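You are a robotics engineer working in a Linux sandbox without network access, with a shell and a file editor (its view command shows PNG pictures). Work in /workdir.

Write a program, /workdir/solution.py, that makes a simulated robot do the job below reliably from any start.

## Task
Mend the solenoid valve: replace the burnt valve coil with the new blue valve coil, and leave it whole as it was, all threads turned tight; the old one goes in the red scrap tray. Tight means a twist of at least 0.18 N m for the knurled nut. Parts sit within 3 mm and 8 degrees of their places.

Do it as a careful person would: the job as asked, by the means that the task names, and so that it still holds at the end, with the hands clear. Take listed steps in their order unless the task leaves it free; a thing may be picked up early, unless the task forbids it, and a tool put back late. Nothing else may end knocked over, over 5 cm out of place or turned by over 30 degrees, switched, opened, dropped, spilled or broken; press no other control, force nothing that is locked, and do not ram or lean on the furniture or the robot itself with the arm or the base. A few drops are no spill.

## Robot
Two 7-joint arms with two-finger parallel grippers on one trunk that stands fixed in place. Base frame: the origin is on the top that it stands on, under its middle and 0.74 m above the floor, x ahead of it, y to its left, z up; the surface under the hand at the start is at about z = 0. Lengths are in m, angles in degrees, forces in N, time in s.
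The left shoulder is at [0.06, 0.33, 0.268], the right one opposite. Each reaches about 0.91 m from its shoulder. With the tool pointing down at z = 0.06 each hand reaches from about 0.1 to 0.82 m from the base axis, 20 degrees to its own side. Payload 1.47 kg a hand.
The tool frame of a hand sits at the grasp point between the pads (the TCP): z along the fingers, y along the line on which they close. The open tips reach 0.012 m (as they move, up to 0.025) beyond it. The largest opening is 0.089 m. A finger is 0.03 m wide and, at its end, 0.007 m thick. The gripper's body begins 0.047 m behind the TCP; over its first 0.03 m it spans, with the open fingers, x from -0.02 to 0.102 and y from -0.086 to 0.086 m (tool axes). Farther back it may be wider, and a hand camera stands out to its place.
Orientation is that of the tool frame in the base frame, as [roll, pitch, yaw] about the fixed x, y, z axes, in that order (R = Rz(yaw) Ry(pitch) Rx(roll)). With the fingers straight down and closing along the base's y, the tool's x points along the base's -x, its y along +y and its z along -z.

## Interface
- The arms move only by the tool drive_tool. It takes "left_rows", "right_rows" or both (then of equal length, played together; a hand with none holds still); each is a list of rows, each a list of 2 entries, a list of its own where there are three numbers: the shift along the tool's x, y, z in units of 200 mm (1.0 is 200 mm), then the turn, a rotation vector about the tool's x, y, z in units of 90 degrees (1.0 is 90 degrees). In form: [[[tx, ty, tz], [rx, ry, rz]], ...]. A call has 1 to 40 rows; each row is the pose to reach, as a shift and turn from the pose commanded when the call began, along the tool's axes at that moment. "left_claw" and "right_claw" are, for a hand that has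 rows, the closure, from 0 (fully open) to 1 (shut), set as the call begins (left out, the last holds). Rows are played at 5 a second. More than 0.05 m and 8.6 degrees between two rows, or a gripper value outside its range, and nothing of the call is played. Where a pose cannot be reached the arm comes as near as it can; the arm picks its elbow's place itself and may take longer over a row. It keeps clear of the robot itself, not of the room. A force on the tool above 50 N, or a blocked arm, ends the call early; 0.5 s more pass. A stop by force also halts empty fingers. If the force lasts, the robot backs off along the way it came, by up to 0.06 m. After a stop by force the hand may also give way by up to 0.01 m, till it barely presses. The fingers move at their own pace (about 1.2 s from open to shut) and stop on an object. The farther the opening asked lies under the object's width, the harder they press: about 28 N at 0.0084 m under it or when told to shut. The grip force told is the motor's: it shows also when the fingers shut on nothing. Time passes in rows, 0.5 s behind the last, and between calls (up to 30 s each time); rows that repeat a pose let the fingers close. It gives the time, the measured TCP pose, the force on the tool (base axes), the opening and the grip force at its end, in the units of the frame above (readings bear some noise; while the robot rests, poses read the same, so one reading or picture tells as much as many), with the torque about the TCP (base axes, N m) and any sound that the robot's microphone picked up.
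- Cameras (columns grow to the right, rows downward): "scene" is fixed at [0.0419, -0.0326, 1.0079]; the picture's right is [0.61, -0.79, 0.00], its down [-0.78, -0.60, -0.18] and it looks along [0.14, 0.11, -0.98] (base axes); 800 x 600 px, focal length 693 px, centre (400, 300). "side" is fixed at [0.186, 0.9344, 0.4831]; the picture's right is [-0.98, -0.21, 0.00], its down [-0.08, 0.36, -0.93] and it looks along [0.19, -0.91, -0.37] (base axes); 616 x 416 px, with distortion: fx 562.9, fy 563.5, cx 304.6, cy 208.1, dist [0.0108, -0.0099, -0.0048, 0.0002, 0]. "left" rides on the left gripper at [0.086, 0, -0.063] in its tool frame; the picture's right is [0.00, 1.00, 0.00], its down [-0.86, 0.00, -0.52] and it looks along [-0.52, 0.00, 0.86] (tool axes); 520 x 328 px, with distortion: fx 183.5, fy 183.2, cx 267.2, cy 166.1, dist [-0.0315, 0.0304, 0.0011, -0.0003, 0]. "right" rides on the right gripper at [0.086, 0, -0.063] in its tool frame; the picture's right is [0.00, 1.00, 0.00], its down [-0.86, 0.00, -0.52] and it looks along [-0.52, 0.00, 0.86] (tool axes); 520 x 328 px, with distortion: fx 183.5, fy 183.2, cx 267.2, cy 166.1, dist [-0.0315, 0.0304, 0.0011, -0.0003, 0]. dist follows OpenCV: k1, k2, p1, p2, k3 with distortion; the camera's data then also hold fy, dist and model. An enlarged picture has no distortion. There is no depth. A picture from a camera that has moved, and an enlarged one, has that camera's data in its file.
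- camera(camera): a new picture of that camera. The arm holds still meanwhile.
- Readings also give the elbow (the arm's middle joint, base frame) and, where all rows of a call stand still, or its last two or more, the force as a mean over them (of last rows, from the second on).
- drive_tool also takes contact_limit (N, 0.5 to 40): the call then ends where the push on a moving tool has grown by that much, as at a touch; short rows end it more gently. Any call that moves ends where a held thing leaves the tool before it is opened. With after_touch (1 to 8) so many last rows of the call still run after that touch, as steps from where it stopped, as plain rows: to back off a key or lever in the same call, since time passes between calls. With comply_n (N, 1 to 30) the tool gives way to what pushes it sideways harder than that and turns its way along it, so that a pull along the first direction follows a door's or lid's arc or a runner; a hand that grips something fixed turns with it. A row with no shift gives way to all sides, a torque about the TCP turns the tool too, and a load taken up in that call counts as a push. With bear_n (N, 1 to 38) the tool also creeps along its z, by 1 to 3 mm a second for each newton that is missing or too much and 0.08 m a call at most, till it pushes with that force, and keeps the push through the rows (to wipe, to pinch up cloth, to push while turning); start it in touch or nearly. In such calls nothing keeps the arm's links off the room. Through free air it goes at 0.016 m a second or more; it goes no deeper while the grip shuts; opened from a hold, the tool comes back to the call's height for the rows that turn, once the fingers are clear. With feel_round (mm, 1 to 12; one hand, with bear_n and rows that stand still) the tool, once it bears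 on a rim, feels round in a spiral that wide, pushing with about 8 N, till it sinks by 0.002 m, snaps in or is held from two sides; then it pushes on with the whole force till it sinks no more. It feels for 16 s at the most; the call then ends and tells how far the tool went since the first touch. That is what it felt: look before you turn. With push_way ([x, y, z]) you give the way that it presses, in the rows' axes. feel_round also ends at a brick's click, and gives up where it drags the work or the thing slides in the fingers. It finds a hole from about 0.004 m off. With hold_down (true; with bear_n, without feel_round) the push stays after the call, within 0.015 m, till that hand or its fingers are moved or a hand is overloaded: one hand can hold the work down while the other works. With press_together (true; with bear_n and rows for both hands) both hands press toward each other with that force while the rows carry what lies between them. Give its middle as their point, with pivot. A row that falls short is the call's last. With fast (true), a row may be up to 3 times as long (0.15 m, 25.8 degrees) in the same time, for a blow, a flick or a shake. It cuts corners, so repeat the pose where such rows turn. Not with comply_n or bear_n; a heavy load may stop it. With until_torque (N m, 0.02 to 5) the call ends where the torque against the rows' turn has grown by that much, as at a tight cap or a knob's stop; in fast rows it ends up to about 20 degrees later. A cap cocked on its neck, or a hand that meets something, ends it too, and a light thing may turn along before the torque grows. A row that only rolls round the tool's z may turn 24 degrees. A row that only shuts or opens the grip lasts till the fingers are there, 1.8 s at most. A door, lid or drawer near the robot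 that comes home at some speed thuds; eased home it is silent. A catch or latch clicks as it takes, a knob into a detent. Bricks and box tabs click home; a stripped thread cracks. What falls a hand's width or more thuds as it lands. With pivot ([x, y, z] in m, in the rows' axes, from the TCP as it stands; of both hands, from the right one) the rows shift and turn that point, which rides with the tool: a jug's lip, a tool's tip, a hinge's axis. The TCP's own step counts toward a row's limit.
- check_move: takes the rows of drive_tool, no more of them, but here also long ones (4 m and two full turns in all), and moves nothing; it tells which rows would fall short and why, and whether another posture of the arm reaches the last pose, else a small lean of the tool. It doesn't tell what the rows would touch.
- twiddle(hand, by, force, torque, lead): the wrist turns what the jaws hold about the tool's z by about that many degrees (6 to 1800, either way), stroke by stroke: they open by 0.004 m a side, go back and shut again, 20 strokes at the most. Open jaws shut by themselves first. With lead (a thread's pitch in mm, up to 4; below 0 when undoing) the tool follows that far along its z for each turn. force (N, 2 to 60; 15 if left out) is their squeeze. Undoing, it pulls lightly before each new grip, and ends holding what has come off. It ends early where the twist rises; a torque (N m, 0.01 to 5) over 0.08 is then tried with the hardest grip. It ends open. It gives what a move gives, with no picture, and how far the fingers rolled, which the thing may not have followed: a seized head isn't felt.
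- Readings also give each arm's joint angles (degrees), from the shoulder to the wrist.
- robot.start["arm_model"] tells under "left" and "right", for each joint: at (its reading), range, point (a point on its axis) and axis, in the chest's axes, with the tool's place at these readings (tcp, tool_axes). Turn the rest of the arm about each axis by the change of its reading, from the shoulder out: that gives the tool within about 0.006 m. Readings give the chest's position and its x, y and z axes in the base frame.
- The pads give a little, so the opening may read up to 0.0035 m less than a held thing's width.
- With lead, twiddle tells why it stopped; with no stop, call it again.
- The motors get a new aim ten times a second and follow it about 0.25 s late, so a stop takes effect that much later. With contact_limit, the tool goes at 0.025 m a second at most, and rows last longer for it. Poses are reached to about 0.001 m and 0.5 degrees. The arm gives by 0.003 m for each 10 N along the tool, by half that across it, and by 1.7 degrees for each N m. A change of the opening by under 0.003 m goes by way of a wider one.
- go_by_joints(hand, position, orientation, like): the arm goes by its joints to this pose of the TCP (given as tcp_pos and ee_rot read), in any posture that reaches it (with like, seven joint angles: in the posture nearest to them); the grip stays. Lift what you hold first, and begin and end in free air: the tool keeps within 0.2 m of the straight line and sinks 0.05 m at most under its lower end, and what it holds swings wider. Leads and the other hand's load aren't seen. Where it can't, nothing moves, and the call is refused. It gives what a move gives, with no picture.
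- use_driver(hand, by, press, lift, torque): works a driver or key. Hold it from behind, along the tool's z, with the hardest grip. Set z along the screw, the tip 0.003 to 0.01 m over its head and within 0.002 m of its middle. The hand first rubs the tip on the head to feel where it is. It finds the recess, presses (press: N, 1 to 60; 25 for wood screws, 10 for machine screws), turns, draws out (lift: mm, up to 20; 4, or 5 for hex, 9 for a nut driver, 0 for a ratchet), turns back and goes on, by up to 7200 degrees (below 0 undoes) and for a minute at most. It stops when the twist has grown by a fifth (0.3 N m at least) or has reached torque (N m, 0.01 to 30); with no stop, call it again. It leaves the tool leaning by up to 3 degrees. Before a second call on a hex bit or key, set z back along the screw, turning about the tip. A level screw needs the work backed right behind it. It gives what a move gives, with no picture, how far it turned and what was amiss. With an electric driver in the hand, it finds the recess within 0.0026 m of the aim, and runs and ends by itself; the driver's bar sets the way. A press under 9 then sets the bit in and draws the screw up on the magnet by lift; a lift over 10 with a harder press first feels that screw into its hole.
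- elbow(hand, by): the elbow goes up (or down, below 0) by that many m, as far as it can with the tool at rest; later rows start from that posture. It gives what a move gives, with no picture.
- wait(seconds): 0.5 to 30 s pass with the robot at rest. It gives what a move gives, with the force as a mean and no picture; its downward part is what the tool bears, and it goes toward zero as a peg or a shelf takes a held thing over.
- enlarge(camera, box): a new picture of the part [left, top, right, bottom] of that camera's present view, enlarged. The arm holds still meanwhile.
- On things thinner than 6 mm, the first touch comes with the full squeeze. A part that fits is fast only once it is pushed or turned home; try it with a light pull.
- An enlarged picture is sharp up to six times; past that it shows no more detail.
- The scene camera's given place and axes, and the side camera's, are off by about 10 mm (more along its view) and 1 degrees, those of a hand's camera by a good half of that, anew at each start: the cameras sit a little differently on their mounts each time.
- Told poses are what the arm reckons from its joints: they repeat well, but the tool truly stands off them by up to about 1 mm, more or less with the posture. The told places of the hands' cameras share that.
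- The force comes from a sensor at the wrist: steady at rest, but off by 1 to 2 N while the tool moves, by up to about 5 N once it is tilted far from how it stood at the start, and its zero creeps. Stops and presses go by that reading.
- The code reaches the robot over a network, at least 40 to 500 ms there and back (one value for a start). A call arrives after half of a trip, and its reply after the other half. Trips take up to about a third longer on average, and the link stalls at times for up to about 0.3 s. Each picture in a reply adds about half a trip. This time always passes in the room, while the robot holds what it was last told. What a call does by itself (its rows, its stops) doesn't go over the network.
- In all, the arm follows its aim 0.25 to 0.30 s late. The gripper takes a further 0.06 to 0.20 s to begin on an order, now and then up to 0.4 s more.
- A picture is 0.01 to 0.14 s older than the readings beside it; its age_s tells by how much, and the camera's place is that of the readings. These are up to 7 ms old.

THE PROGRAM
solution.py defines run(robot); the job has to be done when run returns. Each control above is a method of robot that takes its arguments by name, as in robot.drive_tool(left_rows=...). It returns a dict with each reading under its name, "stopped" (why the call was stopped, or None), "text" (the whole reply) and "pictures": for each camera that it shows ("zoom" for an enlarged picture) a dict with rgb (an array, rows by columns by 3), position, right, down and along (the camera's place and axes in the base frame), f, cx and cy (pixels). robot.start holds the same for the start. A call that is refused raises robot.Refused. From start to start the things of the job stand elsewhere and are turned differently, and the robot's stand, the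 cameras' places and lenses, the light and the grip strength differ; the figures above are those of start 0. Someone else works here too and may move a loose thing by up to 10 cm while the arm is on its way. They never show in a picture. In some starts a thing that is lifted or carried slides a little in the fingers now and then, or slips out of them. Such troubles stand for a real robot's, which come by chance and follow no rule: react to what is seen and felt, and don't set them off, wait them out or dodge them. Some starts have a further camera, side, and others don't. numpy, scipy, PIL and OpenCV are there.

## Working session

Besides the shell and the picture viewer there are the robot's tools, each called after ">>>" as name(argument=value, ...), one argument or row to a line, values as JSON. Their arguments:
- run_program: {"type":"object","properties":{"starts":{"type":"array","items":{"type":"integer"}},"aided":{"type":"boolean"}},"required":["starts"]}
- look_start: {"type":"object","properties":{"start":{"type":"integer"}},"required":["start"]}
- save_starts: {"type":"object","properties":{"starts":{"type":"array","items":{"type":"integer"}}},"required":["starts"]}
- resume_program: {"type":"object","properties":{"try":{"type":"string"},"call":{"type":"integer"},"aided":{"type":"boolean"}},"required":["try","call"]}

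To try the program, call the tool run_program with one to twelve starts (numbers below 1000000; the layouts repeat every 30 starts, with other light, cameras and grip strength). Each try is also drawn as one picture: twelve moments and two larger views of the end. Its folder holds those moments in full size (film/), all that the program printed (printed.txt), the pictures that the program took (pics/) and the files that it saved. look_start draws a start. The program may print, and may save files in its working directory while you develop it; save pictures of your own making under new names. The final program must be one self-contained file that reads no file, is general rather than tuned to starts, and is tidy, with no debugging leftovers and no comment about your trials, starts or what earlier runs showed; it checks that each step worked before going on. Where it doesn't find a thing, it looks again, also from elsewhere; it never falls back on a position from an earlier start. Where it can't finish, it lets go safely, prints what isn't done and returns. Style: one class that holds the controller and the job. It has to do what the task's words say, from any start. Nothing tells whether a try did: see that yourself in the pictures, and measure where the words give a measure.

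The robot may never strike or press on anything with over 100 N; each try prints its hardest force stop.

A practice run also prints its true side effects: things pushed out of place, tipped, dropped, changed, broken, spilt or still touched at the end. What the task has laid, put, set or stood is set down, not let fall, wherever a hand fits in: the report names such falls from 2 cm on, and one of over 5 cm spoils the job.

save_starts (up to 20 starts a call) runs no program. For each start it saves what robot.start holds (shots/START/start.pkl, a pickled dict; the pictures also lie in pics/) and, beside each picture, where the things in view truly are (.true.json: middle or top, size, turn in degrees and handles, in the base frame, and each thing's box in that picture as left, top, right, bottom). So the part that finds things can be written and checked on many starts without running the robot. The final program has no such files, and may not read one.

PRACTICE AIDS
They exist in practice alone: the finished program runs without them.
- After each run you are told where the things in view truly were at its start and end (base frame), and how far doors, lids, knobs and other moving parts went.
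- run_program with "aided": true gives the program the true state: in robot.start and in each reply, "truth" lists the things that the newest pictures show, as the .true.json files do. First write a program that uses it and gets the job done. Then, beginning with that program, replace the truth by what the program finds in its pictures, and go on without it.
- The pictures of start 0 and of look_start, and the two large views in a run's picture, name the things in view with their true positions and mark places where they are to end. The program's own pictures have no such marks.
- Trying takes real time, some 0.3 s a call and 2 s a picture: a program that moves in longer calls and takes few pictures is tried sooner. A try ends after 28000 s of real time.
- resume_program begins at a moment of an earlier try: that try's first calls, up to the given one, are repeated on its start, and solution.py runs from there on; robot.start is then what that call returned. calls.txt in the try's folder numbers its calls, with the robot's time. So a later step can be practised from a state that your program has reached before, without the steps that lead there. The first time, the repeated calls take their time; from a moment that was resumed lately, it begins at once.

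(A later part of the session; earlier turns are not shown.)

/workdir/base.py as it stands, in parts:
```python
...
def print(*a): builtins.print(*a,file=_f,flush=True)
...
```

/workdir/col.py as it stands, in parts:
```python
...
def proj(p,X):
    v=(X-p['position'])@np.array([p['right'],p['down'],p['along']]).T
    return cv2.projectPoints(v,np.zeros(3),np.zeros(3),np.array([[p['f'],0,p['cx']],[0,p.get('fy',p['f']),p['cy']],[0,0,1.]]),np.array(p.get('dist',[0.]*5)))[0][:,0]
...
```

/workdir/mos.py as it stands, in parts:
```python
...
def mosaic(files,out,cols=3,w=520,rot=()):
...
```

```bash
cd /workdir; mkdir -p src; cat > src/a_shapes.py <<'E'
"""Mend the solenoid valve: change its burnt coil for the blue one and tighten the nut.

Things are found by fitting small solid models to the pictures. The same models keep the
arms clear of them. Poses are 4 x 4 matrices in the base frame, lengths are in metres and
angles in degrees, unless a name or docstring says otherwise.
"""
import itertools
from types import SimpleNamespace

import cv2
import numpy as np
from scipy import ndimage
from scipy.spatial.transform import Rotation

MM = 0.001
UP = np.array([0.0, 0.0, 1.0])


# ---------------------------------------------------------------- geometry

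def shift(x=0.0, y=0.0, z=0.0):
    pose = np.eye(4)
    pose[:3, 3] = x, y, z
    return pose


def turn(x=0.0, y=0.0, z=0.0):
    """The pose of a rotation vector."""
    pose = np.eye(4)
    pose[:3, :3] = cv2.Rodrigues(np.radians([x, y, z]))[0]
    return pose


def inverse(pose):
    return np.linalg.inv(pose)


def apply(pose, points):
    return points @ pose[:3, :3].T + pose[:3, 3]


def unit(vectors):
    return vectors / (np.linalg.norm(vectors, axis=-1, keepdims=True) + 1e-12)


def wrap(angle):
    return (angle + 180.0) % 360.0 - 180.0


def heading(vector):
    return np.degrees(np.arctan2(vector[1], vector[0]))


def lean(pose):
    """The angle between a pose's z axis and the vertical."""
    return np.degrees(np.arccos(np.clip(pose[2, 2], -1.0, 1.0)))


def rotation_vector(pose):
    return Rotation.from_matrix(pose[:3, :3]).as_rotvec(degrees=True)


def apart(a, b):
    return np.linalg.norm(a[:3, 3] - b[:3, 3])


def about(pose, rotation):
    """The pose turned about its own origin by a rotation given in base axes."""
    turned = rotation @ pose
    turned[:3, 3] = pose[:3, 3]
    return turned


def upright(pose):
    """The pose turned by the least angle that brings its z axis up."""
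    return about(pose, turn(*unit(np.cross(pose[:3, 2], UP + [1e-6, 0, 0])) * lean(pose)))


# ---------------------------------------------------------------- models of the things

def prism(outline, low, high, side, ends=None, at=None, solid=True):
    """A convex prism, in mm, with the colours of its side and of its two ends."""
    at = np.eye(4) if at is None else at
    count = len(outline)
    foot, top = (apply(at, np.c_[outline, np.full(count, z)]) * MM for z in (low, high))
    way = np.roll(foot, -1, axis=0) - foot
    normals = np.vstack([unit(np.cross(way, at[:3, 2])), at[:3, 2], -at[:3, 2]])
    offsets = (normals * np.vstack([foot, top[0], foot[0]])).sum(axis=1)
    return SimpleNamespace(foot=foot, top=top, normals=normals, offsets=offsets, solid=solid,
                           colours=[side] * count + [side if ends is None else ends] * 2)


def block(x0, x1, y0, y1, *rest, **options):
    return prism([(x0, y0), (x1, y0), (x1, y1), (x0, y1)], *rest, **options)


def rod(radius, *rest, sides=48, **options):
    angles = np.arange(sides) * 2 * np.pi / sides
    return prism(radius * np.c_[np.cos(angles), np.sin(angles)], *rest, **options)


def mark(x, y, z, radius, flip=0):
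    """A round mark on a face, such as a screw's head or the mouth of a bore."""
    return rod(radius, -0.01, 0, "", "steel", sides=16, at=shift(x, y, z) @ turn(x=flip), solid=False)


def faces(part):
    """Each face of a prism: its number, its corners counter-clockwise and its neighbours."""
    count = len(part.foot)
    for i in range(count):
        j = (i + 1) % count
        corners = [part.foot[i], part.foot[j], part.top[j], part.top[i]]
        yield i, np.array(corners), [count + 1, j, count, (i - 1) % count]
    yield count, part.top, range(count)
    yield count + 1, part.foot[::-1], [(count - 2 - i) % count for i in range(count)]


def model(parts, spacing):
    """Prisms with sample points, about so many mm apart, along their edges and on their faces."""
    edges, patches = [], []
    for part in parts:
        size = np.ptp(np.vstack([part.foot, part.top]), axis=0).max()
        for number, corners, neighbours in faces(part):
            colour, normal = part.colours[number], part.normals[number]
            if not colour:
                continue
            sides = np.roll(corners, -1, axis=0) - corners
            counts = np.ceil(np.linalg.norm(sides, axis=1) / (spacing * MM)).astype(int)
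            steps = [(np.arange(n) + 0.5) / n for n in counts]
            for corner, side, along, other in zip(corners, sides, steps, neighbours):
                crease = colour == "steel" and part.normals[other] @ normal < 0.1
                border = part.colours[other] != colour or crease
                edges += [(corner + s * side, unit(side), normal, part.normals[other], border, size, colour)
                          for s in along]
            if len(corners) == 4:
                area = np.linalg.norm(np.cross(sides[0], sides[1])) / counts[0] / counts[1]
                patches += [(corners[0] + s * sides[0] + t * sides[1], area * normal, colour)
                            for s in steps[0] for t in steps[1]]
    return SimpleNamespace(solids=[part for part in parts if part.solid],
                           edges=columns(edges, "point tangent normal beyond border size colour"),
                           patches=columns(patches, "point area colour"))


def columns(rows, names):
    return SimpleNamespace(**{name: np.array(column) for name, column in zip(names.split(), zip(*rows))})


def coil(colour):
    """A coil about its middle, with the connector toward -y and the pins in its lower half."""
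    return model([rod(20, -17.6, 17.6, colour, ""),
                  rod(19.6, -19, 19, "", sides=16),
                  block(-11, 11, -22.5, -16, -11.5, 11.5, colour),
                  *(block(x - 0.4, x + 0.4, -27, -22.5, -8, -1.7, "steel") for x in (-6.5, 0, 6.5))], 3)


def valve():
    corners = list(itertools.product((-1, 1), repeat=2))
    return model([block(-70, 70, -50, 50, 3, 10, "slate"),
                  block(-24, 24, -22, 22, 12, 46, "brass"),
                  rod(14, -42, 42, "brass", sides=6, at=shift(z=26) @ turn(y=90)),
                  rod(7, 46, 97, "", sides=12),
                  *(mark(58 * x, 38 * y, 10.5, 3.4) for x, y in corners),
                  *(mark(17 * x, 17 * y, 48, 2.7) for x, y in corners)], 6)


def tray():
    walls = [block(-65, 65, 61, 65, 0, 30, "red", at=turn(z=90 * k)) for k in range(4)]
    return model([block(-61, 61, -61, 61, 0, 4, "", "red"), *walls], 16)


def leaflet():
    across = turn(z=90) @ turn(x=90)
    sheet = prism([(-96, 0), (-94, 0), (60, 264), (58, 265)], -210, 210, "paper", "", at=across)
    return model([sheet, prism([(-90, 0), (97, 0), (60, 260)], -210, 210, "", at=across)], 20)


MODELS = {
    "valve": valve(),
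    "tray": tray(),
    "leaflet": leaflet(),
    "board": model([block(-50, 50, -50, 50, 0, 10, "wood")], 12),
    "new coil": coil("blue"),
    "old coil": coil("brown"),
    "nut": model([rod(13.7, -4.5, 7.5, "steel", sides=32), rod(9, -7.5, -4.5, "", "steel", sides=24),
                  mark(0, 0, 7.55, 5.1), mark(0, 0, -7.55, 5.1, flip=180)], 4),
}


def fingers(gap):
    """The two fingers as solids in the tool frame."""
    half, tip = gap / 2 / MM, finger_reach(gap) / MM
    return [part for at in (np.eye(4), turn(z=180))
            for part in (block(-15, 15, half, half + 7, tip - 45, tip, "", at=at),
                         block(-10, 10, half + 3, half + 15, tip - 80, tip - 7, "", at=at))]


def finger_reach(gap):
    """How far the finger tips stand beyond the TCP at an opening."""
    return np.interp(gap, [0.0, 0.028, 0.05, 0.07, 0.089], [0.022, 0.025, 0.0245, 0.02, 0.012])


def clearance(solids, pose, points):
    """How far, at the least, each point is from solids at a pose; below 0 inside them."""
    local = apply(inverse(pose), points)
    return np.min([(local @ s.normals.T - s.offsets).max(axis=-1) for s in solids], axis=0)


def crosses(solids, pose, starts, ends):
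    """Which of the straight stretches pass through solids at a pose."""
    starts, ends = apply(inverse(pose), starts), apply(inverse(pose), ends)
    hit = np.zeros(len(starts), bool)
    for s in solids:
        rate = (ends - starts) @ s.normals.T + 1e-12
        when = (s.offsets - 0.2 * MM - starts @ s.normals.T) / rate
        enters = np.where(rate < 0, when, 0.0).max(axis=1)
        hit |= np.maximum(enters, 0.0) < np.minimum(np.where(rate > 0, when, 1.0).min(axis=1), 1.0)
    return hit

E
cat > src/b_vision.py <<'E'

# ---------------------------------------------------------------- pictures

MAT = np.array([0.72, 1.0, 0.82], np.float32)

# Hue, saturation and brightness ranges, in pictures balanced so that the green mat has the colour MAT.
COLOURS = {
    "green": ((120, 165), (0.16, 0.6), (0.2, 9)),
    "red": ((-15, 12), (0.45, 1), (0.2, 9)),
    "wood": ((30, 62), (0.2, 0.46), (0.55, 9)),
    "brass": ((36, 64), (0.44, 1), (0.2, 9)),
    "brown": ((10, 36), (0.35, 1), (0.1, 0.9)),
    "blue": ((205, 245), (0.4, 1), (0.12, 9)),
    "slate": ((180, 270), (0.04, 0.3), (0.3, 1.3)),
    "paper": ((-20, 340), (0, 0.15), (0.6, 9)),
    "steel": ((-20, 340), (0, 0.15), (0.5, 9)),
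}

# The mix of red, green and blue that falls where one leaves a face of that colour.
CONTRAST = {
    "red": (0.7, -0.7, 0), "wood": (1, -0.5, -0.5), "brass": (0.7, 0, -0.7), "brown": (1, -1, 0),
    "blue": (0, -0.7, 0.7), "slate": (0.5, -1.2, 0.7), "paper": (1, -1, 0), "steel": (0, 0, 0),
}


def mat_gain(rgb):
    """The factors for red, green and blue that bring the mat in a picture to its standard colour."""
    image = cv2.blur(rgb.astype(np.float32), (5, 5))
    hue, saturation, _ = cv2.split(cv2.cvtColor(image, cv2.COLOR_RGB2HSV))
    mat = (hue > 90) & (hue < 180) & (saturation > 0.18)
    return MAT / np.median(image[mat], axis=0) if mat.mean() > 0.01 else np.full(3, 1 / 128, np.float32)


def make_view(picture, gain, mount=None, screens=()):
    """A balanced picture with its camera.

    mount corrects the camera's told pose; screens are (solids, pose) pairs that may hide things.
    """
    told = shift(*picture["position"])
    told[:3, :3] = Rotation.from_matrix(np.c_[picture["right"], picture["down"], picture["along"]]).as_matrix()
    image = cv2.GaussianBlur(picture["rgb"].astype(np.float32) * gain, (0, 0), 0.8)
    return SimpleNamespace(image=image, told=told, mount=np.eye(4) if mount is None else mount,
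                           focus=np.array([picture["f"], picture.get("fy", picture["f"])]),
                           centre=np.array([picture["cx"], picture["cy"]]) - 0.5,
                           distortion=picture.get("dist"), screens=list(screens), masks={})


def eye(view):
    return view.told @ view.mount


def project(view, points):
    """Pixels of points; those behind or far beside the camera fall outside the picture."""
    local = apply(inverse(eye(view)), points)
    plane = np.clip(local[..., :2] / np.maximum(local[..., 2:], 1e-4), -9, 9)
    if view.distortion is not None:
        k1, k2, p1, p2, k3 = view.distortion
        square = (plane ** 2).sum(axis=-1, keepdims=True)
        radial = 1 + np.minimum(square, 3) * (k1 + np.minimum(square, 3) * (k2 + square * k3))
        plane = plane * (radial + 2 * plane @ np.array([[p2], [p1]])) + square * [p2, p1]
    return plane * view.focus + view.centre


def on_level(view, pixels, height):
    """Where the rays through pixels meet a level plane."""
    plane = (np.asarray(pixels, float) - view.centre) / view.focus
    if view.distortion is not None:
        plane = cv2.undistortPoints(plane[:, None], np.eye(3), np.array(view.distortion, float))[:, 0]
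    camera = eye(view)
    rays = np.c_[plane, np.ones(len(plane))] @ camera[:3, :3].T
    return camera[:3, 3] + rays * (height - camera[2, 3]) / np.minimum(rays[:, 2:], -1e-3)


def read(image, pixels, outside=0.0):
    """The picture's values at pixels, interpolated."""
    flat = pixels.reshape(-1, 2).astype(np.float32)
    grid = np.pad(flat, ((0, 1024 - len(flat) % 1024), (0, 0))).reshape(-1, 1024, 2)
    values = cv2.remap(image, grid, None, cv2.INTER_LINEAR, borderValue=(outside,) * 4)
    return values.reshape((-1,) + image.shape[2:])[:len(flat)].reshape(pixels.shape[:-1] + image.shape[2:])


def mask(view, colour):
    """1 where the picture has a colour, else 0."""
    if colour not in view.masks:
        hsv = cv2.cvtColor(view.image, cv2.COLOR_RGB2HSV)
        hsv[..., 0] = (hsv[..., 0] + 20) % 360 - 20
        low, high = np.transpose(COLOURS[colour])
        view.masks[colour] = ((hsv >= low) & (hsv <= high)).all(axis=2).astype(np.float32)
    return view.masks[colour]


# ---------------------------------------------------------------- fitting models to pictures

def visible_edges(shape, pose, view, screens):
    """The numbers of the edge samples that a camera sees, their points, tangents and outward ways."""
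    edges, camera = shape.edges, eye(view)[:3, 3]
    toward = unit(apply(inverse(pose), camera) - edges.point)
    outline = (edges.beyond * toward).sum(axis=1) <= 0
    index = np.flatnonzero(((edges.normal * toward).sum(axis=1) > 0) & (edges.border | outline))
    points = apply(pose, edges.point[index])
    free = np.ones(len(index), bool)
    for solids, at in [(shape.solids, pose), *screens, *view.screens]:
        free &= ~crosses(solids, at, points, camera)
    for solid in shape.solids:
        if solid.colours[0] not in ("", "steel"):
            backed = crosses([solid], pose, points, 2 * points - camera) & outline[index]
            free &= ~(backed & (edges.colour[index] == solid.colours[0]))
    index, points = index[free], points[free]
    tangents = edges.tangent[index] @ pose[:3, :3].T
    return index, points, tangents, unit(np.cross(tangents, camera - points))


def measure_edges(shape, pose, view, reach, screens=()):
    """For each visible edge sample, how far outward the picture shows its edge, and how clearly."""
    index, points, tangents, outward = visible_edges(shape, pose, view, screens)
    pixel = apart(pose, eye(view)) / view.focus[0]
    step = max(reach / 12, pixel / 2)
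    across = np.arange(-14, 15)[:, None, None] * step * outward[:, None, None]
    along = np.arange(-2, 3)[:, None] * max(pixel, 0.3 * MM) * tangents[:, None, None]
    profile = read(view.image, project(view, points[:, None, None] + across + along), np.nan).mean(axis=2)
    inside = np.isfinite(profile[:, 10:19]).all(axis=(1, 2))
    fall = np.nan_to_num(profile[:, :-2] - profile[:, 2:]) * max(1.0, 2 * pixel / step)
    contrast = np.array([CONTRAST[colour] for colour in shape.edges.colour[index]]).reshape(-1, 1, 3)
    strength = np.where(contrast.any(axis=2), (fall * contrast).sum(axis=2), 0.3 * np.linalg.norm(fall, axis=2))
    left, middle, right = strength[:, :-2], strength[:, 1:-1], strength[:, 2:]
    peaks = np.where((middle >= left) & (middle >= right), middle, 0)
    best = (np.arange(len(index)), (peaks * np.exp(-(np.arange(-12, 13) / 10) ** 2)).argmax(axis=1))
    between = 0.5 * (right - left)[best] / np.maximum((2 * middle - left - right)[best], 1e-6)
    weight = np.clip((peaks[best] - 0.025) / 0.05, 0, 1) * (shape.edges.size[index] > 2 * reach)
    offset = (best[1] - 12 + np.clip(between, -0.5, 0.5)) * step
    return SimpleNamespace(index=index[inside], point=points[inside], outward=outward[inside],
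                           offset=offset[inside], weight=weight[inside], pixel=pixel)


FLAT = (1, 1, 0, 0, 0, 1)
FREE = (1, 1, 1, 1, 1, 1)


def fit_edges(group, pose, views, freedom, reaches, screens=(), mount=None):
    """Move a rigid group of (model, place) pairs till its edges lie on those of the pictures.

    freedom tells which shifts and turns are free; reaches are the search widths in mm, round by
    round. A mount that the views share is fitted too, in place. Gives the pose and the share of
    the edges that were met.
    """
    for reach in reaches:
        rows, offsets, weights, grains = [], [], [], []
        around = [*screens, *((shape.solids, pose @ place) for shape, place in group)]
        for view, (shape, place) in itertools.product(views, group):
            seen = measure_edges(shape, pose @ place, view, reach * MM, around)
            camera = eye(view)
            way = seen.outward @ camera[:3, :3]
            of_thing = np.c_[seen.outward, np.cross(seen.point - pose[:3, 3], seen.outward)] * freedom
            of_camera = -np.c_[way, np.cross(apply(inverse(camera), seen.point), way)] * (view.mount is mount)
            rows.append(np.c_[of_thing, of_camera])
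            offsets.append(seen.offset)
            weights.append(seen.weight)
            grains.append(np.full(len(seen.offset), 0.15 * MM + 0.5 * seen.pixel))
        rows, offsets, weights, grains = map(np.concatenate, (rows, offsets, weights, grains))
        damping = np.diag(np.repeat([0.01, 0.1, 0.005, 0.01], 3) ** -2.0)
        change = np.zeros(12)
        for share in (0.6, 0.3, 0.15, 0.1):
            scale = np.maximum(grains, share * reach * MM)
            trust = weights / scale ** 2 / (1 + ((offsets - rows @ change) / (2 * scale)) ** 2) ** 2
            change = np.linalg.solve((rows.T * trust) @ rows + damping, (rows.T * trust) @ offsets)
        pose = shift(*change[:3]) @ about(pose, turn(*np.degrees(change[3:6])))
        if mount is not None:
            mount[:] = mount @ shift(*change[6:9]) @ turn(*np.degrees(change[9:]))
    met = (weights > 0.1) & (np.abs(offsets - rows @ change) < 3 * grains)
    return pose, met.sum() / max(len(met), 20)

E
cat > dv.py <<'E'
import pickle,glob,time,mos
for f in sorted(glob.glob('src/[a-x]_*.py')): exec(compile(open(f).read(),f,'exec'))
np.set_printoptions(precision=2,suppress=True,linewidth=170)
def tool_of(l,h):
    T=shift(*l['r'][h+'_tcp_pos']); T[:3,:3]=Rotation.from_euler('xyz',l['r'][h+'_ee_rot'],degrees=True).as_matrix(); return T
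def load(run):
    L=pickle.load(open(f'runs/{run}/log.pkl','rb')); G={}; M={'left':np.eye(4),'right':np.eye(4)}
    for l in L:
        c=l['cam']; G.setdefault(c,mat_gain(l['pic']['rgb']))
        l['v']=make_view(l['pic'],G[c],M.get(c),[(fingers(l['r'][c+'_finger_gap']),tool_of(l,c))] if c in M else [])
    return L,M
def show(view,items,scale=1,reach=None):
    im=np.clip(view.image[:,:,::-1]*150,0,255).astype('u1'); im=cv2.resize(im,None,fx=scale,fy=scale,interpolation=cv2.INTER_CUBIC)
    for shape,pose in items:
        i,p,t,o=visible_edges(shape,pose,view,[(s.solids,q) for s,q in items])
        for u in (project(view,p)+0.5)*scale-0.5:
            if abs(u).max()<5000: cv2.circle(im,(int(u[0]*16),int(u[1]*16)),16,(255,0,255),-1,cv2.LINE_AA,4)
    return im
def pr(T): return f'{T[:3,3]*1000} yaw {heading(upright(T)[:3,0]):.1f} lean {lean(T):.1f}'
E
cat > t1.py <<'E'
from dv import *
ims=[]
for s in (0,1,2,18,21,26,28,29):
    L,M=load(f'008_start{s}'); t=L[0]['T']['solenoid valve']; V0=shift(*t['centre'][:2])@turn(z=t['yaw'])
    G=[(MODELS['valve'],np.eye(4)),(MODELS['old coil'],shift(z=.069)),(MODELS['nut'],shift(z=.0955))]
    for h in M:
        vs=[l['v'] for l in L if l['cam']==h and l['tag'] in('valve','top')]
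        t0=time.time()
        V,q=fit_edges(G,V0,vs[::2],FLAT,[14,10,6,3],mount=M[h])
        V,q=fit_edges(G,V,vs,FLAT,[3,2,1.5,1,1],mount=M[h])
        print(s,h,pr(inverse(V0)@V),'q %.2f'%q,M[h][:3,3]*1000,rotation_vector(M[h]),'%.1fs'%(time.time()-t0))
        if s==0 and h=='right': ims+=[show(v,[(a,V@b) for a,b in G],2) for v in vs[2:]]
mos.mosaic(ims,'pics/m.png',2,900)
E
python3 t1.py
```

```text
0 left [-0.17 -1.66  0.  ] yaw 1.4 lean 0.0 q 0.78 [ 0.7   3.14 -4.11] [ 0.14  0.19 -1.57] 0.5s
0 right [ 0.16 -0.6   0.  ] yaw -0.5 lean 0.0 q 0.80 [ 0.68  6.33 -5.76] [-0.23 -0.36  0.68] 0.5s
1 left [0.24 0.76 0.  ] yaw -4.2 lean 0.0 q 0.77 [ 6.02 -5.3   5.94] [ 0.07 -2.16  3.09] 0.5s
1 right [0.27 0.14 0.  ] yaw 1.2 lean 0.0 q 0.79 [1.75 4.68 0.12] [-0.04  0.26 -1.03] 0.5s
2 left [-0.3  -0.67  0.  ] yaw -0.4 lean 0.0 q 0.80 [-1.87  5.12  2.04] [ 0.48 -0.84  0.06] 0.5s
2 right [-2.05 -0.9   0.  ] yaw -0.4 lean 0.0 q 0.75 [-7.47 -2.93 -8.72] [0.13 0.13 0.32] 0.5s
18 left [-0.7  -0.44  0.  ] yaw 0.4 lean 0.0 q 0.78 [0.47 0.31 4.35] [-0.22  0.8  -0.43] 0.5s
18 right [0.36 0.8  0.  ] yaw 0.3 lean 0.0 q 0.80 [-3.71  4.25  4.47] [ 0.27  0.39 -0.1 ] 0.5s
21 left [-1.1   0.37  0.  ] yaw -0.2 lean 0.0 q 0.79 [-1.54 -4.3   5.21] [-0.19 -0.49  1.31] 0.6s
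21 right [-0.11 -0.13  0.  ] yaw -0.1 lean 0.0 q 0.79 [6.76 2.9  6.78] [ 0.4  -0.19  0.16] 0.6s
26 left [ 26.63 -23.17   0.  ] yaw 0.3 lean 0.0 q 0.80 [ 25.92 -11.52 -14.81] [-0.05  0.3  -0.3 ] 0.5s
26 right [ 0.69 -0.01  0.  ] yaw 1.0 lean 0.0 q 0.80 [0.92 5.21 0.96] [ 0.24  0.57 -0.76] 0.5s
28 left [0.03 0.53 0.  ] yaw -0.6 lean 0.0 q 0.76 [ 0.18 -6.54  5.82] [-0.53 -0.2   0.37] 0.5s
28 right [0.03 0.06 0.  ] yaw 6.0 lean 0.0 q 0.77 [-7.91 -8.87  2.23] [ 0.26  3.02 -5.03] 0.5s
29 left [-1.4  -0.83  0.  ] yaw -0.7 lean 0.0 q 0.76 [4.75 3.31 5.51] [-0.28  0.16  0.5 ] 0.5s
29 right [-1.44  0.28  0.  ] yaw -0.9 lean 0.0 q 0.78 [ 3.    3.16 -8.4 ] [-0.17 -0.56  1.08] 0.5s
```

View /workdir/pics/m.png

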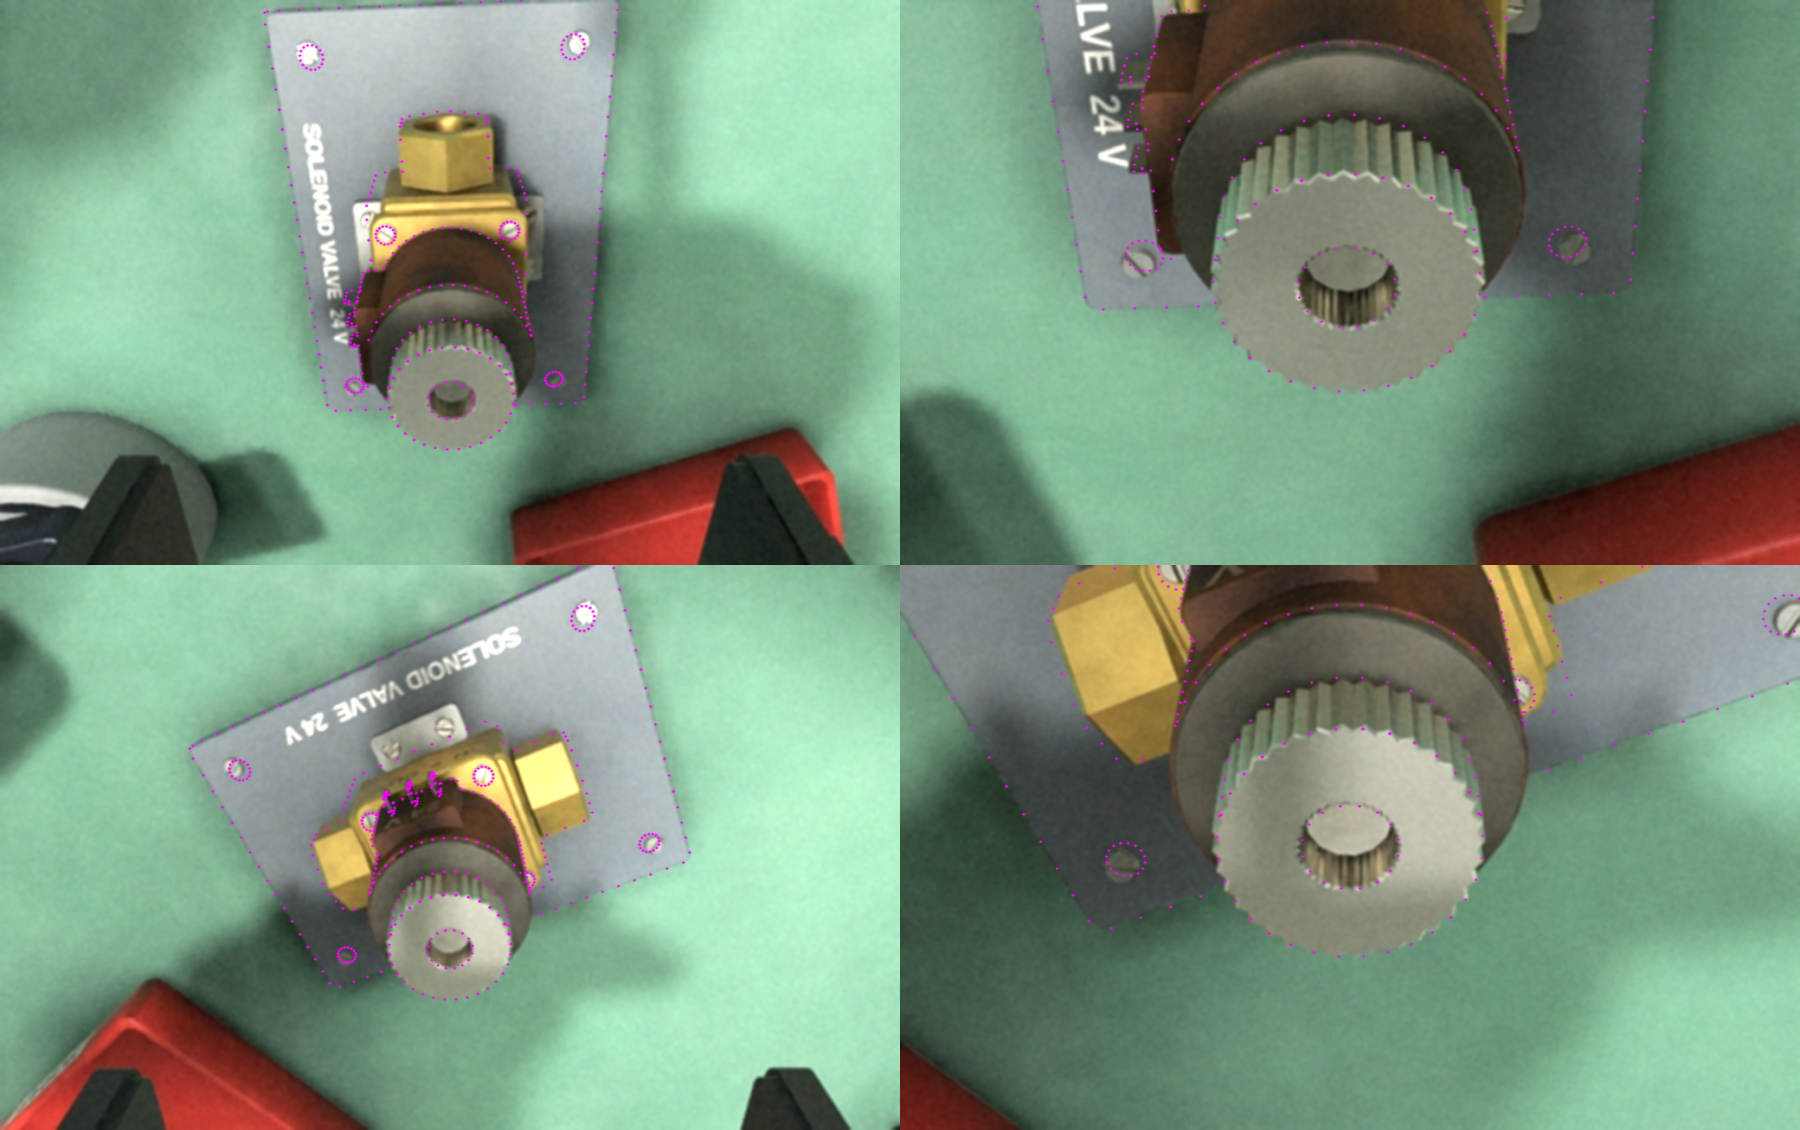

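```bash
cd /workdir; cat > dims.py <<'E'
from dv import *
def fitdims(build,P,sets,rounds=4,reach=1.2):
    # sets: list of [views, pose]; each gets a free 6-dof pose
    names=list(P)
    for it in range(rounds):
        G=build(**P); D=[]
        for n in names:
            G2=build(**{**P,n:P[n]+1e-4})
            D.append([(apply(b2,a2.edges.point)-apply(b,a.edges.point))/1e-4 if len(a2.edges.point)==len(a.edges.point) else None for (a,b),(a2,b2) in zip(G,G2)])
            if any(d is None for d in D[-1]):
                G2=build(**{**P,n:P[n]-1e-4}); D[-1]=[-(apply(b2,a2.edges.point)-apply(b,a.edges.point))/1e-4 for (a,b),(a2,b2) in zip(G,G2)]
        H=np.eye(len(names))*4; g=np.zeros(len(names)); qs=[]
        for S in sets:
            S[1],q=fit_edges(G,S[1],S[0],FREE,[2,reach]); V=S[1]; qs.append(q); A=[];o=[];w=[]
            for v in S[0]:
                for k,(a,b) in enumerate(G):
                    m=measure_edges(a,V@b,v,(2 if it<2 else reach)*MM,[(x.solids,V@y) for x,y in G])
                    A.append(np.c_[m.outward,np.cross(m.point-V[:3,3],m.outward),np.array([((d[k][m.index]@V[:3,:3].T)*m.outward).sum(1) for d in D]).T])
                    sc=0.15*MM+0.5*m.pixel; o.append(m.offset); w.append(m.weight/sc**2/(1+(m.offset/2/sc)**2)**(1 if it<2 else 2))
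            A,o,w=map(np.concatenate,(A,o,w)); h=(A.T*w)@A; b=(A.T*w)@o; K=h[6:,:6]@np.linalg.inv(h[:6,:6]+np.eye(6))
            H+=h[6:,6:]-K@h[:6,6:]; g+=b[6:]-K@b[:6]
        d=np.linalg.solve(H,g)
        for n,x in zip(names,d): P[n]+=x
        print('q %.3f'%np.mean(qs),{n:round(float(P[n]),2) for n in names})
    return P
if __name__=='__main__':
    def build(pl,pt,bx,by,b0,b1,hr,hl,hz,sx,sy,sz,sr,tx,ty,tz,tr,ch,nr,n0,nh,lw,ld,l0,l1):
        corners = list(itertools.product((-1, 1), repeat=2))
        v=model([block(-70, 70, -50, 50, pl, pt, "slate"),block(-bx,bx,-by,by,b0,b1, "brass"),rod(hr,-hl,hl, "brass", sides=6, at=shift(z=hz) @ turn(y=90)),
                  *(mark(sx * x, sy * y, sz, sr) for x, y in corners),*(mark(tx * x, ty * y, tz, tr) for x, y in corners)], 6)
        c=model([rod(20, -ch, ch, 'brown', ""),rod(19.6, -19, 19, "", sides=16),block(-lw,lw, -ld, -16, l0,l1, 'brown')],3)
        n=model([rod(nr,n0, 7.5, "steel", sides=32),mark(0, 0, 7.55, nh)],4)
        return [(v,np.eye(4)),(c,shift(z=.069)),(n,shift(z=.0955))]
    P=dict(pl=3,pt=10,bx=23,by=20,b0=12,b1=46,hr=14,hl=41,hz=26,sx=60,sy=40,sz=10.5,sr=3.1,tx=17,ty=17,tz=48,tr=2.7,ch=17.6,nr=13.7,n0=-4.4,nh=5.1,lw=11,ld=22.5,l0=-11.5,l1=11.5)
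    sets=[]
    for s in (0,1,2,18,21,26,28,29):
        L,M=load(f'008_start{s}'); t=L[0]['T']['solenoid valve']; V0=shift(*t['centre'][:2])@turn(z=t['yaw']); G=build(**P)
        for h in M:
            vs=[l['v'] for l in L if l['cam']==h and l['tag'] in('valve','top')]
            V,q=fit_edges(G,V0,vs[::2],FLAT,[14,10,6,3,2],mount=M[h])
            sets+=[[vs[i:i+2],V] for i in (0,2,4)]
    fitdims(build,P,sets,6)
E
python3 dims.py | tail -3
```

```text
q 0.906 {'pl': 7.89, 'pt': 11.54, 'bx': 23.47, 'by': 18.86, 'b0': 13.35, 'b1': 52.07, 'hr': 14.83, 'hl': 40.53, 'hz': 26.85, 'sx': 59.07, 'sy': 39.05, 'sz': 13.25, 'sr': 2.7, 'tx': 17.3, 'ty': 17.82, 'tz': 48.33, 'tr': 2.18, 'ch': 18.96, 'nr': 13.76, 'n0': -3.05, 'nh': 5.28, 'lw': 10.47, 'ld': 22.82, 'l0': -11.24, 'l1': 11.76}
q 0.910 {'pl': 8.02, 'pt': 11.54, 'bx': 23.64, 'by': 18.69, 'b0': 12.62, 'b1': 52.7, 'hr': 14.87, 'hl': 40.53, 'hz': 26.78, 'sx': 59.06, 'sy': 39.05, 'sz': 13.27, 'sr': 2.7, 'tx': 17.3, 'ty': 17.78, 'tz': 48.06, 'tr': 2.15, 'ch': 18.98, 'nr': 13.76, 'n0': -3.05, 'nh': 5.28, 'lw': 10.46, 'ld': 22.82, 'l0': -11.26, 'l1': 11.76}
q 0.910 {'pl': 8.07, 'pt': 11.55, 'bx': 23.79, 'by': 18.54, 'b0': 11.99, 'b1': 53.2, 'hr': 14.88, 'hl': 40.53, 'hz': 26.76, 'sx': 59.06, 'sy': 39.05, 'sz': 13.27, 'sr': 2.7, 'tx': 17.28, 'ty': 17.64, 'tz': 47.74, 'tr': 2.19, 'ch': 18.98, 'nr': 13.76, 'n0': -3.05, 'nh': 5.28, 'lw': 10.46, 'ld': 22.82, 'l0': -11.27, 'l1': 11.77}
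```

```bash
cd /workdir; python3 - <<'E'
s=open('src/a_shapes.py').read()
s=s.replace('''rod(20, -17.6, 17.6, colour, "")''','''rod(20, -18, 18, colour, "")''').replace("block(-11, 11, -22.5, -16, -11.5, 11.5, colour)","block(-10.5, 10.5, -22.8, -17, -11.5, 11.5, colour)")
a=s.index('def coil(colour)'); b=s.index('def tray()')
s=s[:a]+'''def barrel(colour):
    return [rod(20, -18, 18, colour, ""), rod(19.6, -19, 19, "", sides=16)]


def connector(colour):
    """A coil's connector: toward -y from the coil's middle, with the pins in its lower half."""
    pins = [block(x - 0.4, x + 0.4, -27, -22.8, -7.5, -1.2, "steel") for x in (-6.5, 0, 6.5)]
    return [block(-10.5, 10.5, -22.8, -17, -11.5, 11.5, colour), *pins]


def valve():
    corners = list(itertools.product((-1, 1), repeat=2))
    return model([block(-70, 70, -50, 50, 8, 11.6, "slate"),
                  block(-69, 69, -49, 49, 0, 8, ""),
                  block(-23.5, 23.5, -19, 19, 13, 43, "brass"),
                  block(-22, 22, -22, 22, 42, 47, ""),
                  rod(14.9, -40.5, 40.5, "brass", sides=6, at=shift(z=26.8) @ turn(y=90)),
                  rod(7, 46, 97, "", sides=12),
                  *(mark(59 * x, 39 * y, 13.2, 2.7) for x, y in corners),
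                  *(mark(17.4 * x, 17.4 * y, 48, 2.3) for x, y in corners)], 6)


'''+s[b:]
s=s.replace('"new coil": coil("blue"),','"new coil": model(barrel("blue") + connector("blue"), 3),').replace('"old coil": coil("brown"),','"old coil": model(barrel("brown") + connector("brown"), 3),')
s=s.replace("rod(13.7, -4.5, 7.5,","rod(13.75, -3.5, 7.5,").replace("rod(9, -7.5, -4.5,","rod(9, -7.5, -3.5,").replace("7.55, 5.1","7.55, 5.25")
s=s.replace("[(-96, 0), (-94, 0), (60, 264), (58, 265)]","[(-96, 0), (-94, 0), (43, 264), (41, 265)]").replace("[(-90, 0), (97, 0), (60, 260)]","[(-90, 0), (97, 0), (43, 260)]")
s=s.replace('''

def fingers(gap)''','''BARRELS = {"new coil": model(barrel("blue"), 3), "old coil": model(barrel("brown"), 3), "nut": MODELS["nut"]}
CONNECTORS = {"new coil": model(connector("blue"), 2), "old coil": model(connector("brown"), 2)}


def fingers(gap)''')
open('src/a_shapes.py','w').write(s)
E
cat > src/c_search.py <<'E'

def colour_score(shape, poses, views):
    """For many poses: the model's area that has its colour in the pictures, less the area that hasn't."""
    patches = shape.patches
    score = np.zeros(len(poses))
    for colour in set(patches.colour) - {"steel"}:
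        index = np.flatnonzero(patches.colour == colour)
        stride = next(n for n in (1, 5, 7, 11) if len(index) < 160 * n)
        points = patches.point[index[::stride]] @ poses[:, :3, :3].transpose(0, 2, 1) + poses[:, None, :3, 3]
        areas = stride * patches.area[index[::stride]] @ poses[:, :3, :3].transpose(0, 2, 1)
        for view in views:
            facing = np.maximum((areas * unit(eye(view)[:3, 3] - points)).sum(axis=2), 0)
            score += (facing * (read(mask(view, colour), project(view, points), 0.3) - 0.3)).sum(axis=1)
    return score


def edge_score(shape, poses, views):
    """For many poses: how many of the model's edge samples lie on a contrast, less those that don't."""
    edges = shape.edges
    index = np.flatnonzero(edges.border)[::2]
    points, tangents, normals = (column[index] @ poses[:, :3, :3].transpose(0, 2, 1)
                                 for column in (edges.point, edges.tangent, edges.normal))
    points = points + poses[:, None, :3, 3]
    score = np.zeros(len(poses))
    for view in views:
        toward = eye(view)[:3, 3] - points
        pixel = np.median(np.linalg.norm(toward[:, 0], axis=1)) / view.focus[0]
        image = cv2.GaussianBlur(view.image, (0, 0), 0.6 * MM / pixel)
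        across = unit(np.cross(tangents, toward)) * max(MM, pixel)
        step = read(image, project(view, points + across), np.nan) - read(image, project(view, points - across), np.nan)
        tint = step - step.mean(axis=2, keepdims=True)
        strength = np.linalg.norm(step, axis=2) / 0.3 + np.linalg.norm(tint, axis=2) / 0.1
        score += np.nansum(((normals * toward).sum(axis=2) > 0) * (np.tanh(strength) - 0.5), axis=1)
    return score


def scatter(poses, spread, twist, freedom, rng):
    """Poses shaken at random by about a distance and an angle."""
    shake = rng.normal(size=(len(poses), 6)) * np.repeat([spread, twist], 3) * freedom
    shaken = poses.copy()
    shaken[:, :3, 3] += shake[:, :3]
    shaken[:, :3, :3] = Rotation.from_rotvec(shake[:, 3:], degrees=True).as_matrix() @ poses[:, :3, :3]
    return shaken


def climb(score, shape, guesses, views, freedom, spread, keep=16):
    """Improve the best of many guessed poses by ever smaller random steps; gives them best first."""
    rng = np.random.default_rng(0)
    values = np.concatenate([score(shape, some, views) for some in np.array_split(guesses, len(guesses) // 1000 + 1)])
    poses = guesses[np.argsort(-values)[:keep]]
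    for size in 0.8 ** np.arange(12):
        tries = scatter(np.repeat(poses, 16, axis=0), spread * size, 20 * size, freedom, rng)
        tries[::16] = poses
        values = score(shape, tries, views).reshape(-1, 16)
        poses = tries[16 * np.arange(len(poses)) + values.argmax(axis=1)]
    return poses[np.argsort(-values.max(axis=1))]


def blobs(view, image_mask, height, least, most):
    """The middles, on a level plane, of those patches of a mask whose area in m2 is within bounds."""
    _, _, stats, middles = cv2.connectedComponentsWithStats(image_mask.astype(np.uint8))
    if len(middles) < 2:
        return np.zeros((0, 3))
    points = on_level(view, middles[1:], height)
    depth = apply(inverse(eye(view)), points)[:, 2]
    areas = stats[1:, cv2.CC_STAT_AREA] * (depth / view.focus[0]) ** 2
    return points[(areas > least) & (areas < most)]


def colour_share(name, pose, view, colour):
    """The share of a thing's faces of one colour, turned to the camera, that show that colour."""
    patches = MODELS[name].patches
    toward = unit(apply(inverse(pose), eye(view)[:3, 3]) - patches.point)
    facing = np.maximum((patches.area * toward).sum(axis=1), 0) * (patches.colour == colour)
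    return facing @ read(mask(view, colour), project(view, apply(pose, patches.point))) / (facing.sum() + 1e-12)


# Each thing's telling colour, the height of that colour and of the thing's origin, and the least share
# of that colour that has to show in a clear picture.
LOOKS = {
    "leaflet": ("paper", 0.10, 0.0, 0.25),
    "tray": ("red", 0.015, 0.0, 0.6),
    "valve": ("brass", 0.035, 0.0, 0.2),
    "board": ("wood", 0.01, 0.0, 0.4),
    "new coil": ("blue", 0.02, 0.02, 0.35),
    "old coil": ("brown", 0.02, 0.02, 0.25),
}


def spot(name, views, allowed):
    """The rough pose of a thing among the places that are allowed, or None if it doesn't show."""
    colour, height, origin, least = LOOKS[name]
    places = np.vstack([blobs(view, mask(view, colour), height, 6e-5, 1.0) for view in views])
    places = places[allowed(places)]
    if not len(places):
        return None
    rng = np.random.default_rng(0)
    freedom = FREE if name in BARRELS else FLAT
    spread = 0.1 * np.ptp(MODELS[name].patches.point, axis=0).max()
    guesses = np.array([shift(x, y, origin) for x, y, _ in places])[rng.integers(len(places), size=3000)]
    guesses = scatter(guesses, 2 * spread, 180, freedom, rng)
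    for pose in climb(colour_score, BARRELS.get(name, MODELS[name]), guesses, views, freedom, spread):
        if allowed(pose[None, :3, 3])[0] and max(colour_share(name, pose, view, colour) for view in views) > least:
            return pose
    return None


def mat_bounds(views):
    """The farthest x, and the least and greatest y, up to which the mat is seen."""
    seen = []
    for view in views:
        labels, count = ndimage.label(ndimage.binary_opening(mask(view, "green"), iterations=2))
        large = np.bincount(labels.ravel())[labels] > labels.size / 100
        if count and (large & (labels > 0)).any():
            points = on_level(view, np.argwhere(large & (labels > 0))[::7, ::-1], 0.0)
            seen.append(points[unit(eye(view)[:3, 3] - points)[:, 2] > 0.45])
    seen = np.vstack(seen)
    return np.percentile(seen[:, 0], 99.9), *np.percentile(seen[:, 1], [0.1, 99.9])


def connector_support(name, pose, views, screens, reach):
    """How many of the connector's edge samples are met in the pictures, less a part of all that are in sight."""
    support = 0.0
    for view in views:
        seen = measure_edges(CONNECTORS[name], pose, view, reach, [(BARRELS[name].solids, pose), *screens])
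        support += (seen.weight * np.exp(-(2 * seen.offset / reach) ** 2) - 0.3).sum()
    return support


def find_connector(name, pose, views, screens, ends=(0, 180)):
    """A coil's pose turned about its axis, and over if need be, to where the connector shows; and the support."""
    if pose[2, 2] < 0:
        pose = pose @ turn(x=180)
    found = []
    for end in ends:
        turns = [pose @ turn(z=angle) @ turn(y=end) for angle in range(0, 360, 6)]
        best = max(turns, key=lambda guess: connector_support(name, guess, views, screens, 2.5 * MM))
        turns = [best @ turn(z=angle) for angle in np.arange(-5, 5.1, 1.0)]
        found += [(guess, connector_support(name, guess, views, screens, MM) - (end > 0) * 5) for guess in turns]
    return max(found, key=lambda item: item[1])

E
cat > t2.py <<'E'
from dv import *
import json,sys
NM={'leaflet':'valve leaflet','tray':'red scrap tray','valve':'solenoid valve','board':'spares board','new coil':'blue valve coil'}
tops=[]
for s in range(30):
    d=pickle.load(open(f'shots/{s}/start.pkl','rb')); T={}
    for f in glob.glob(f'shots/{s}/pics/*.true.json'): T.update({t['name']:t for t in json.load(open(f))['things'] if 'centre' in t})
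    vs=[make_view(p,mat_gain(p['rgb'])) for c,p in d['pictures'].items()]
    B=mat_bounds(vs); o=f'{s} {np.array(B)}'; t0=time.time()
    ok=lambda p:(p[:,0]>0.03)&(p[:,0]<B[0])&(p[:,1]>B[1])&(p[:,1]<B[2])
    for n in NM:
        P=spot(n,vs,ok)
        if n=='leaflet' and P is not None:
            ok=lambda p,ok=ok,P=P:ok(p)&(clearance(MODELS['leaflet'].solids,P,p)>0)
        if P is None or NM[n] not in T: o+=f' {n} None'; continue
        t=T[NM[n]]; o+=f" {n[:4]} {np.linalg.norm(P[:2,3]-t['centre'][:2])*1000:.0f}"+('' if n=='new coil' else f"/{(heading(P[:3,0])-t['yaw']+45)%90-45 if n in('tray','board') else wrap(heading(P[:3,0])-t['yaw']):.0f}")
    print(o,'%.0fs'%(time.time()-t0))
    X,Y=np.meshgrid(np.arange(-.3,1,.01),np.arange(1.1,-1.1,-.01),indexing='ij'); g=np.dstack([X,Y,0*X])[::-1]
    if s<12: tops.append(np.dstack([np.clip(sum(read(mask(v,'green'),project(v,g)) for v in vs)*90,0,255).astype('u1')]*3))
mos.mosaic(tops,'pics/m.png',4,220)
E
python3 t2.py
```

```text
0 [ 0.68 -0.56  0.76] leaf 142/-29 tray 9/15 valve None boar 7/19 new  6 2s
1 [ 0.59 -0.66  0.72] leaf 109/-0 tray None valv 29/71 boar 4/-0 new  6 2s
2 [ 0.65 -0.45  0.88] leaf 132/8 tray 14/0 valv 12/178 boar 20/-38 new  8 2s
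3 [ 0.75 -0.46  0.85] leaf 88/2 tray 10/10 valve None boar 4/-2 new  3 2s
4 [ 0.69 -0.59  0.75] leaf 143/5 tray 12/1 valv 709/-76 boar 13/-44 new  7 2s
5 [ 0.7  -0.59  0.74] leaf 179/-12 tray 17/10 valv 8/-19 boar 2/2 new  10 2s
6 [ 0.69 -0.47  0.86] leaf 145/2 tray 10/-3 valv 9/-8 boar 1/2 new  7 2s
7 [ 0.74 -0.47  0.87] leaf 190/-44 tray 2/-3 valv 24/-30 boar 3/9 new  2 2s
8 [ 0.69 -0.68  0.68] leaf 137/10 tray 15/3 valv 5/-29 boar 11/-0 new  4 2s
9 [ 0.68 -0.45  0.9 ] leaf 138/1 tray 10/7 valv 13/-41 boar 16/-14 new  14 2s
10 [ 0.75 -0.6   0.76] leaf 178/-11 tray 14/-7 valv 9/-175 boar 9/-2 new  11 2s
11 [ 0.73 -0.64  0.71] leaf 142/11 tray 18/7 valv 2/-4 boar 4/-9 new  8 2s
12 [ 0.72 -0.64  0.72] leaf 170/-49 tray 18/4 valv 9/-3 boar 23/-38 new  6 2s
13 [ 0.74 -0.62  0.69] leaf 177/-31 tray 32/32 valv 7/6 boar 4/-1 new  32 2s
14 [ 0.69 -0.66  0.65] leaf 126/-15 tray 5/16 valve None boar 20/41 new  19 2s
15 [ 0.69 -0.58  0.76] leaf 160/-14 tray 11/-2 valv 13/-179 boar 6/-45 new  19 2s
16 [ 0.69 -0.5   0.87] leaf 231/-13 tray 22/2 valve None boar 10/42 new  5 2s
17 [ 0.74 -0.63  0.72] leaf 144/-24 tray 2/2 valv 5/-178 boar 1/-8 new  18 2s
18 [ 0.63 -0.48  0.8 ] leaf 145/15 tray 13/4 valv 10/169 boar 3/0 new  6 2s
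19 [ 0.73 -0.46  0.88] leaflet None tray 15/-6 valv 4/-180 boar 5/2 new  4 2s
20 [ 0.68 -0.7   0.66] leaf 117/19 tray 9/3 valve None boar 7/-2 new  9 2s
21 [ 0.73 -0.49  0.86] leaf 121/-28 tray 10/-1 valv 9/-2 boar 3/-4 new  1 2s
22 [ 0.74 -0.53  0.83] leaf 127/2 tray 3/0 valv 12/-22 boar 9/14 new  7 2s
23 [ 0.7  -0.51  0.84] leaf 204/-12 tray 10/-1 valv 2/10 boar 18/10 new  2 2s
24 [ 0.71 -0.56  0.81] leaf 242/28 tray 5/-1 valv 7/-179 boar 16/35 new  9 2s
25 [ 0.68 -0.58  0.76] leaf 101/-12 tray 14/-7 valv 9/-180 boar 4/1 new  12 2s
26 [ 0.73 -0.83  0.48] leaf 120/1 tray 5/2 valv 5/-1 boar 3/-4 new  6 2s
27 [ 0.68 -0.6   0.74] leaf 69/-31 tray 16/-3 valv 6/179 boar 12/13 new  24 2s
28 [ 0.74 -0.64  0.71] leaf 129/-9 tray 8/-3 valv 2/174 boar 8/-5 new  13 2s
29 [ 0.72 -0.5   0.83] leaf 177/-22 tray 23/0 valv 13/-3 boar 15/-8 new  11 2s
```

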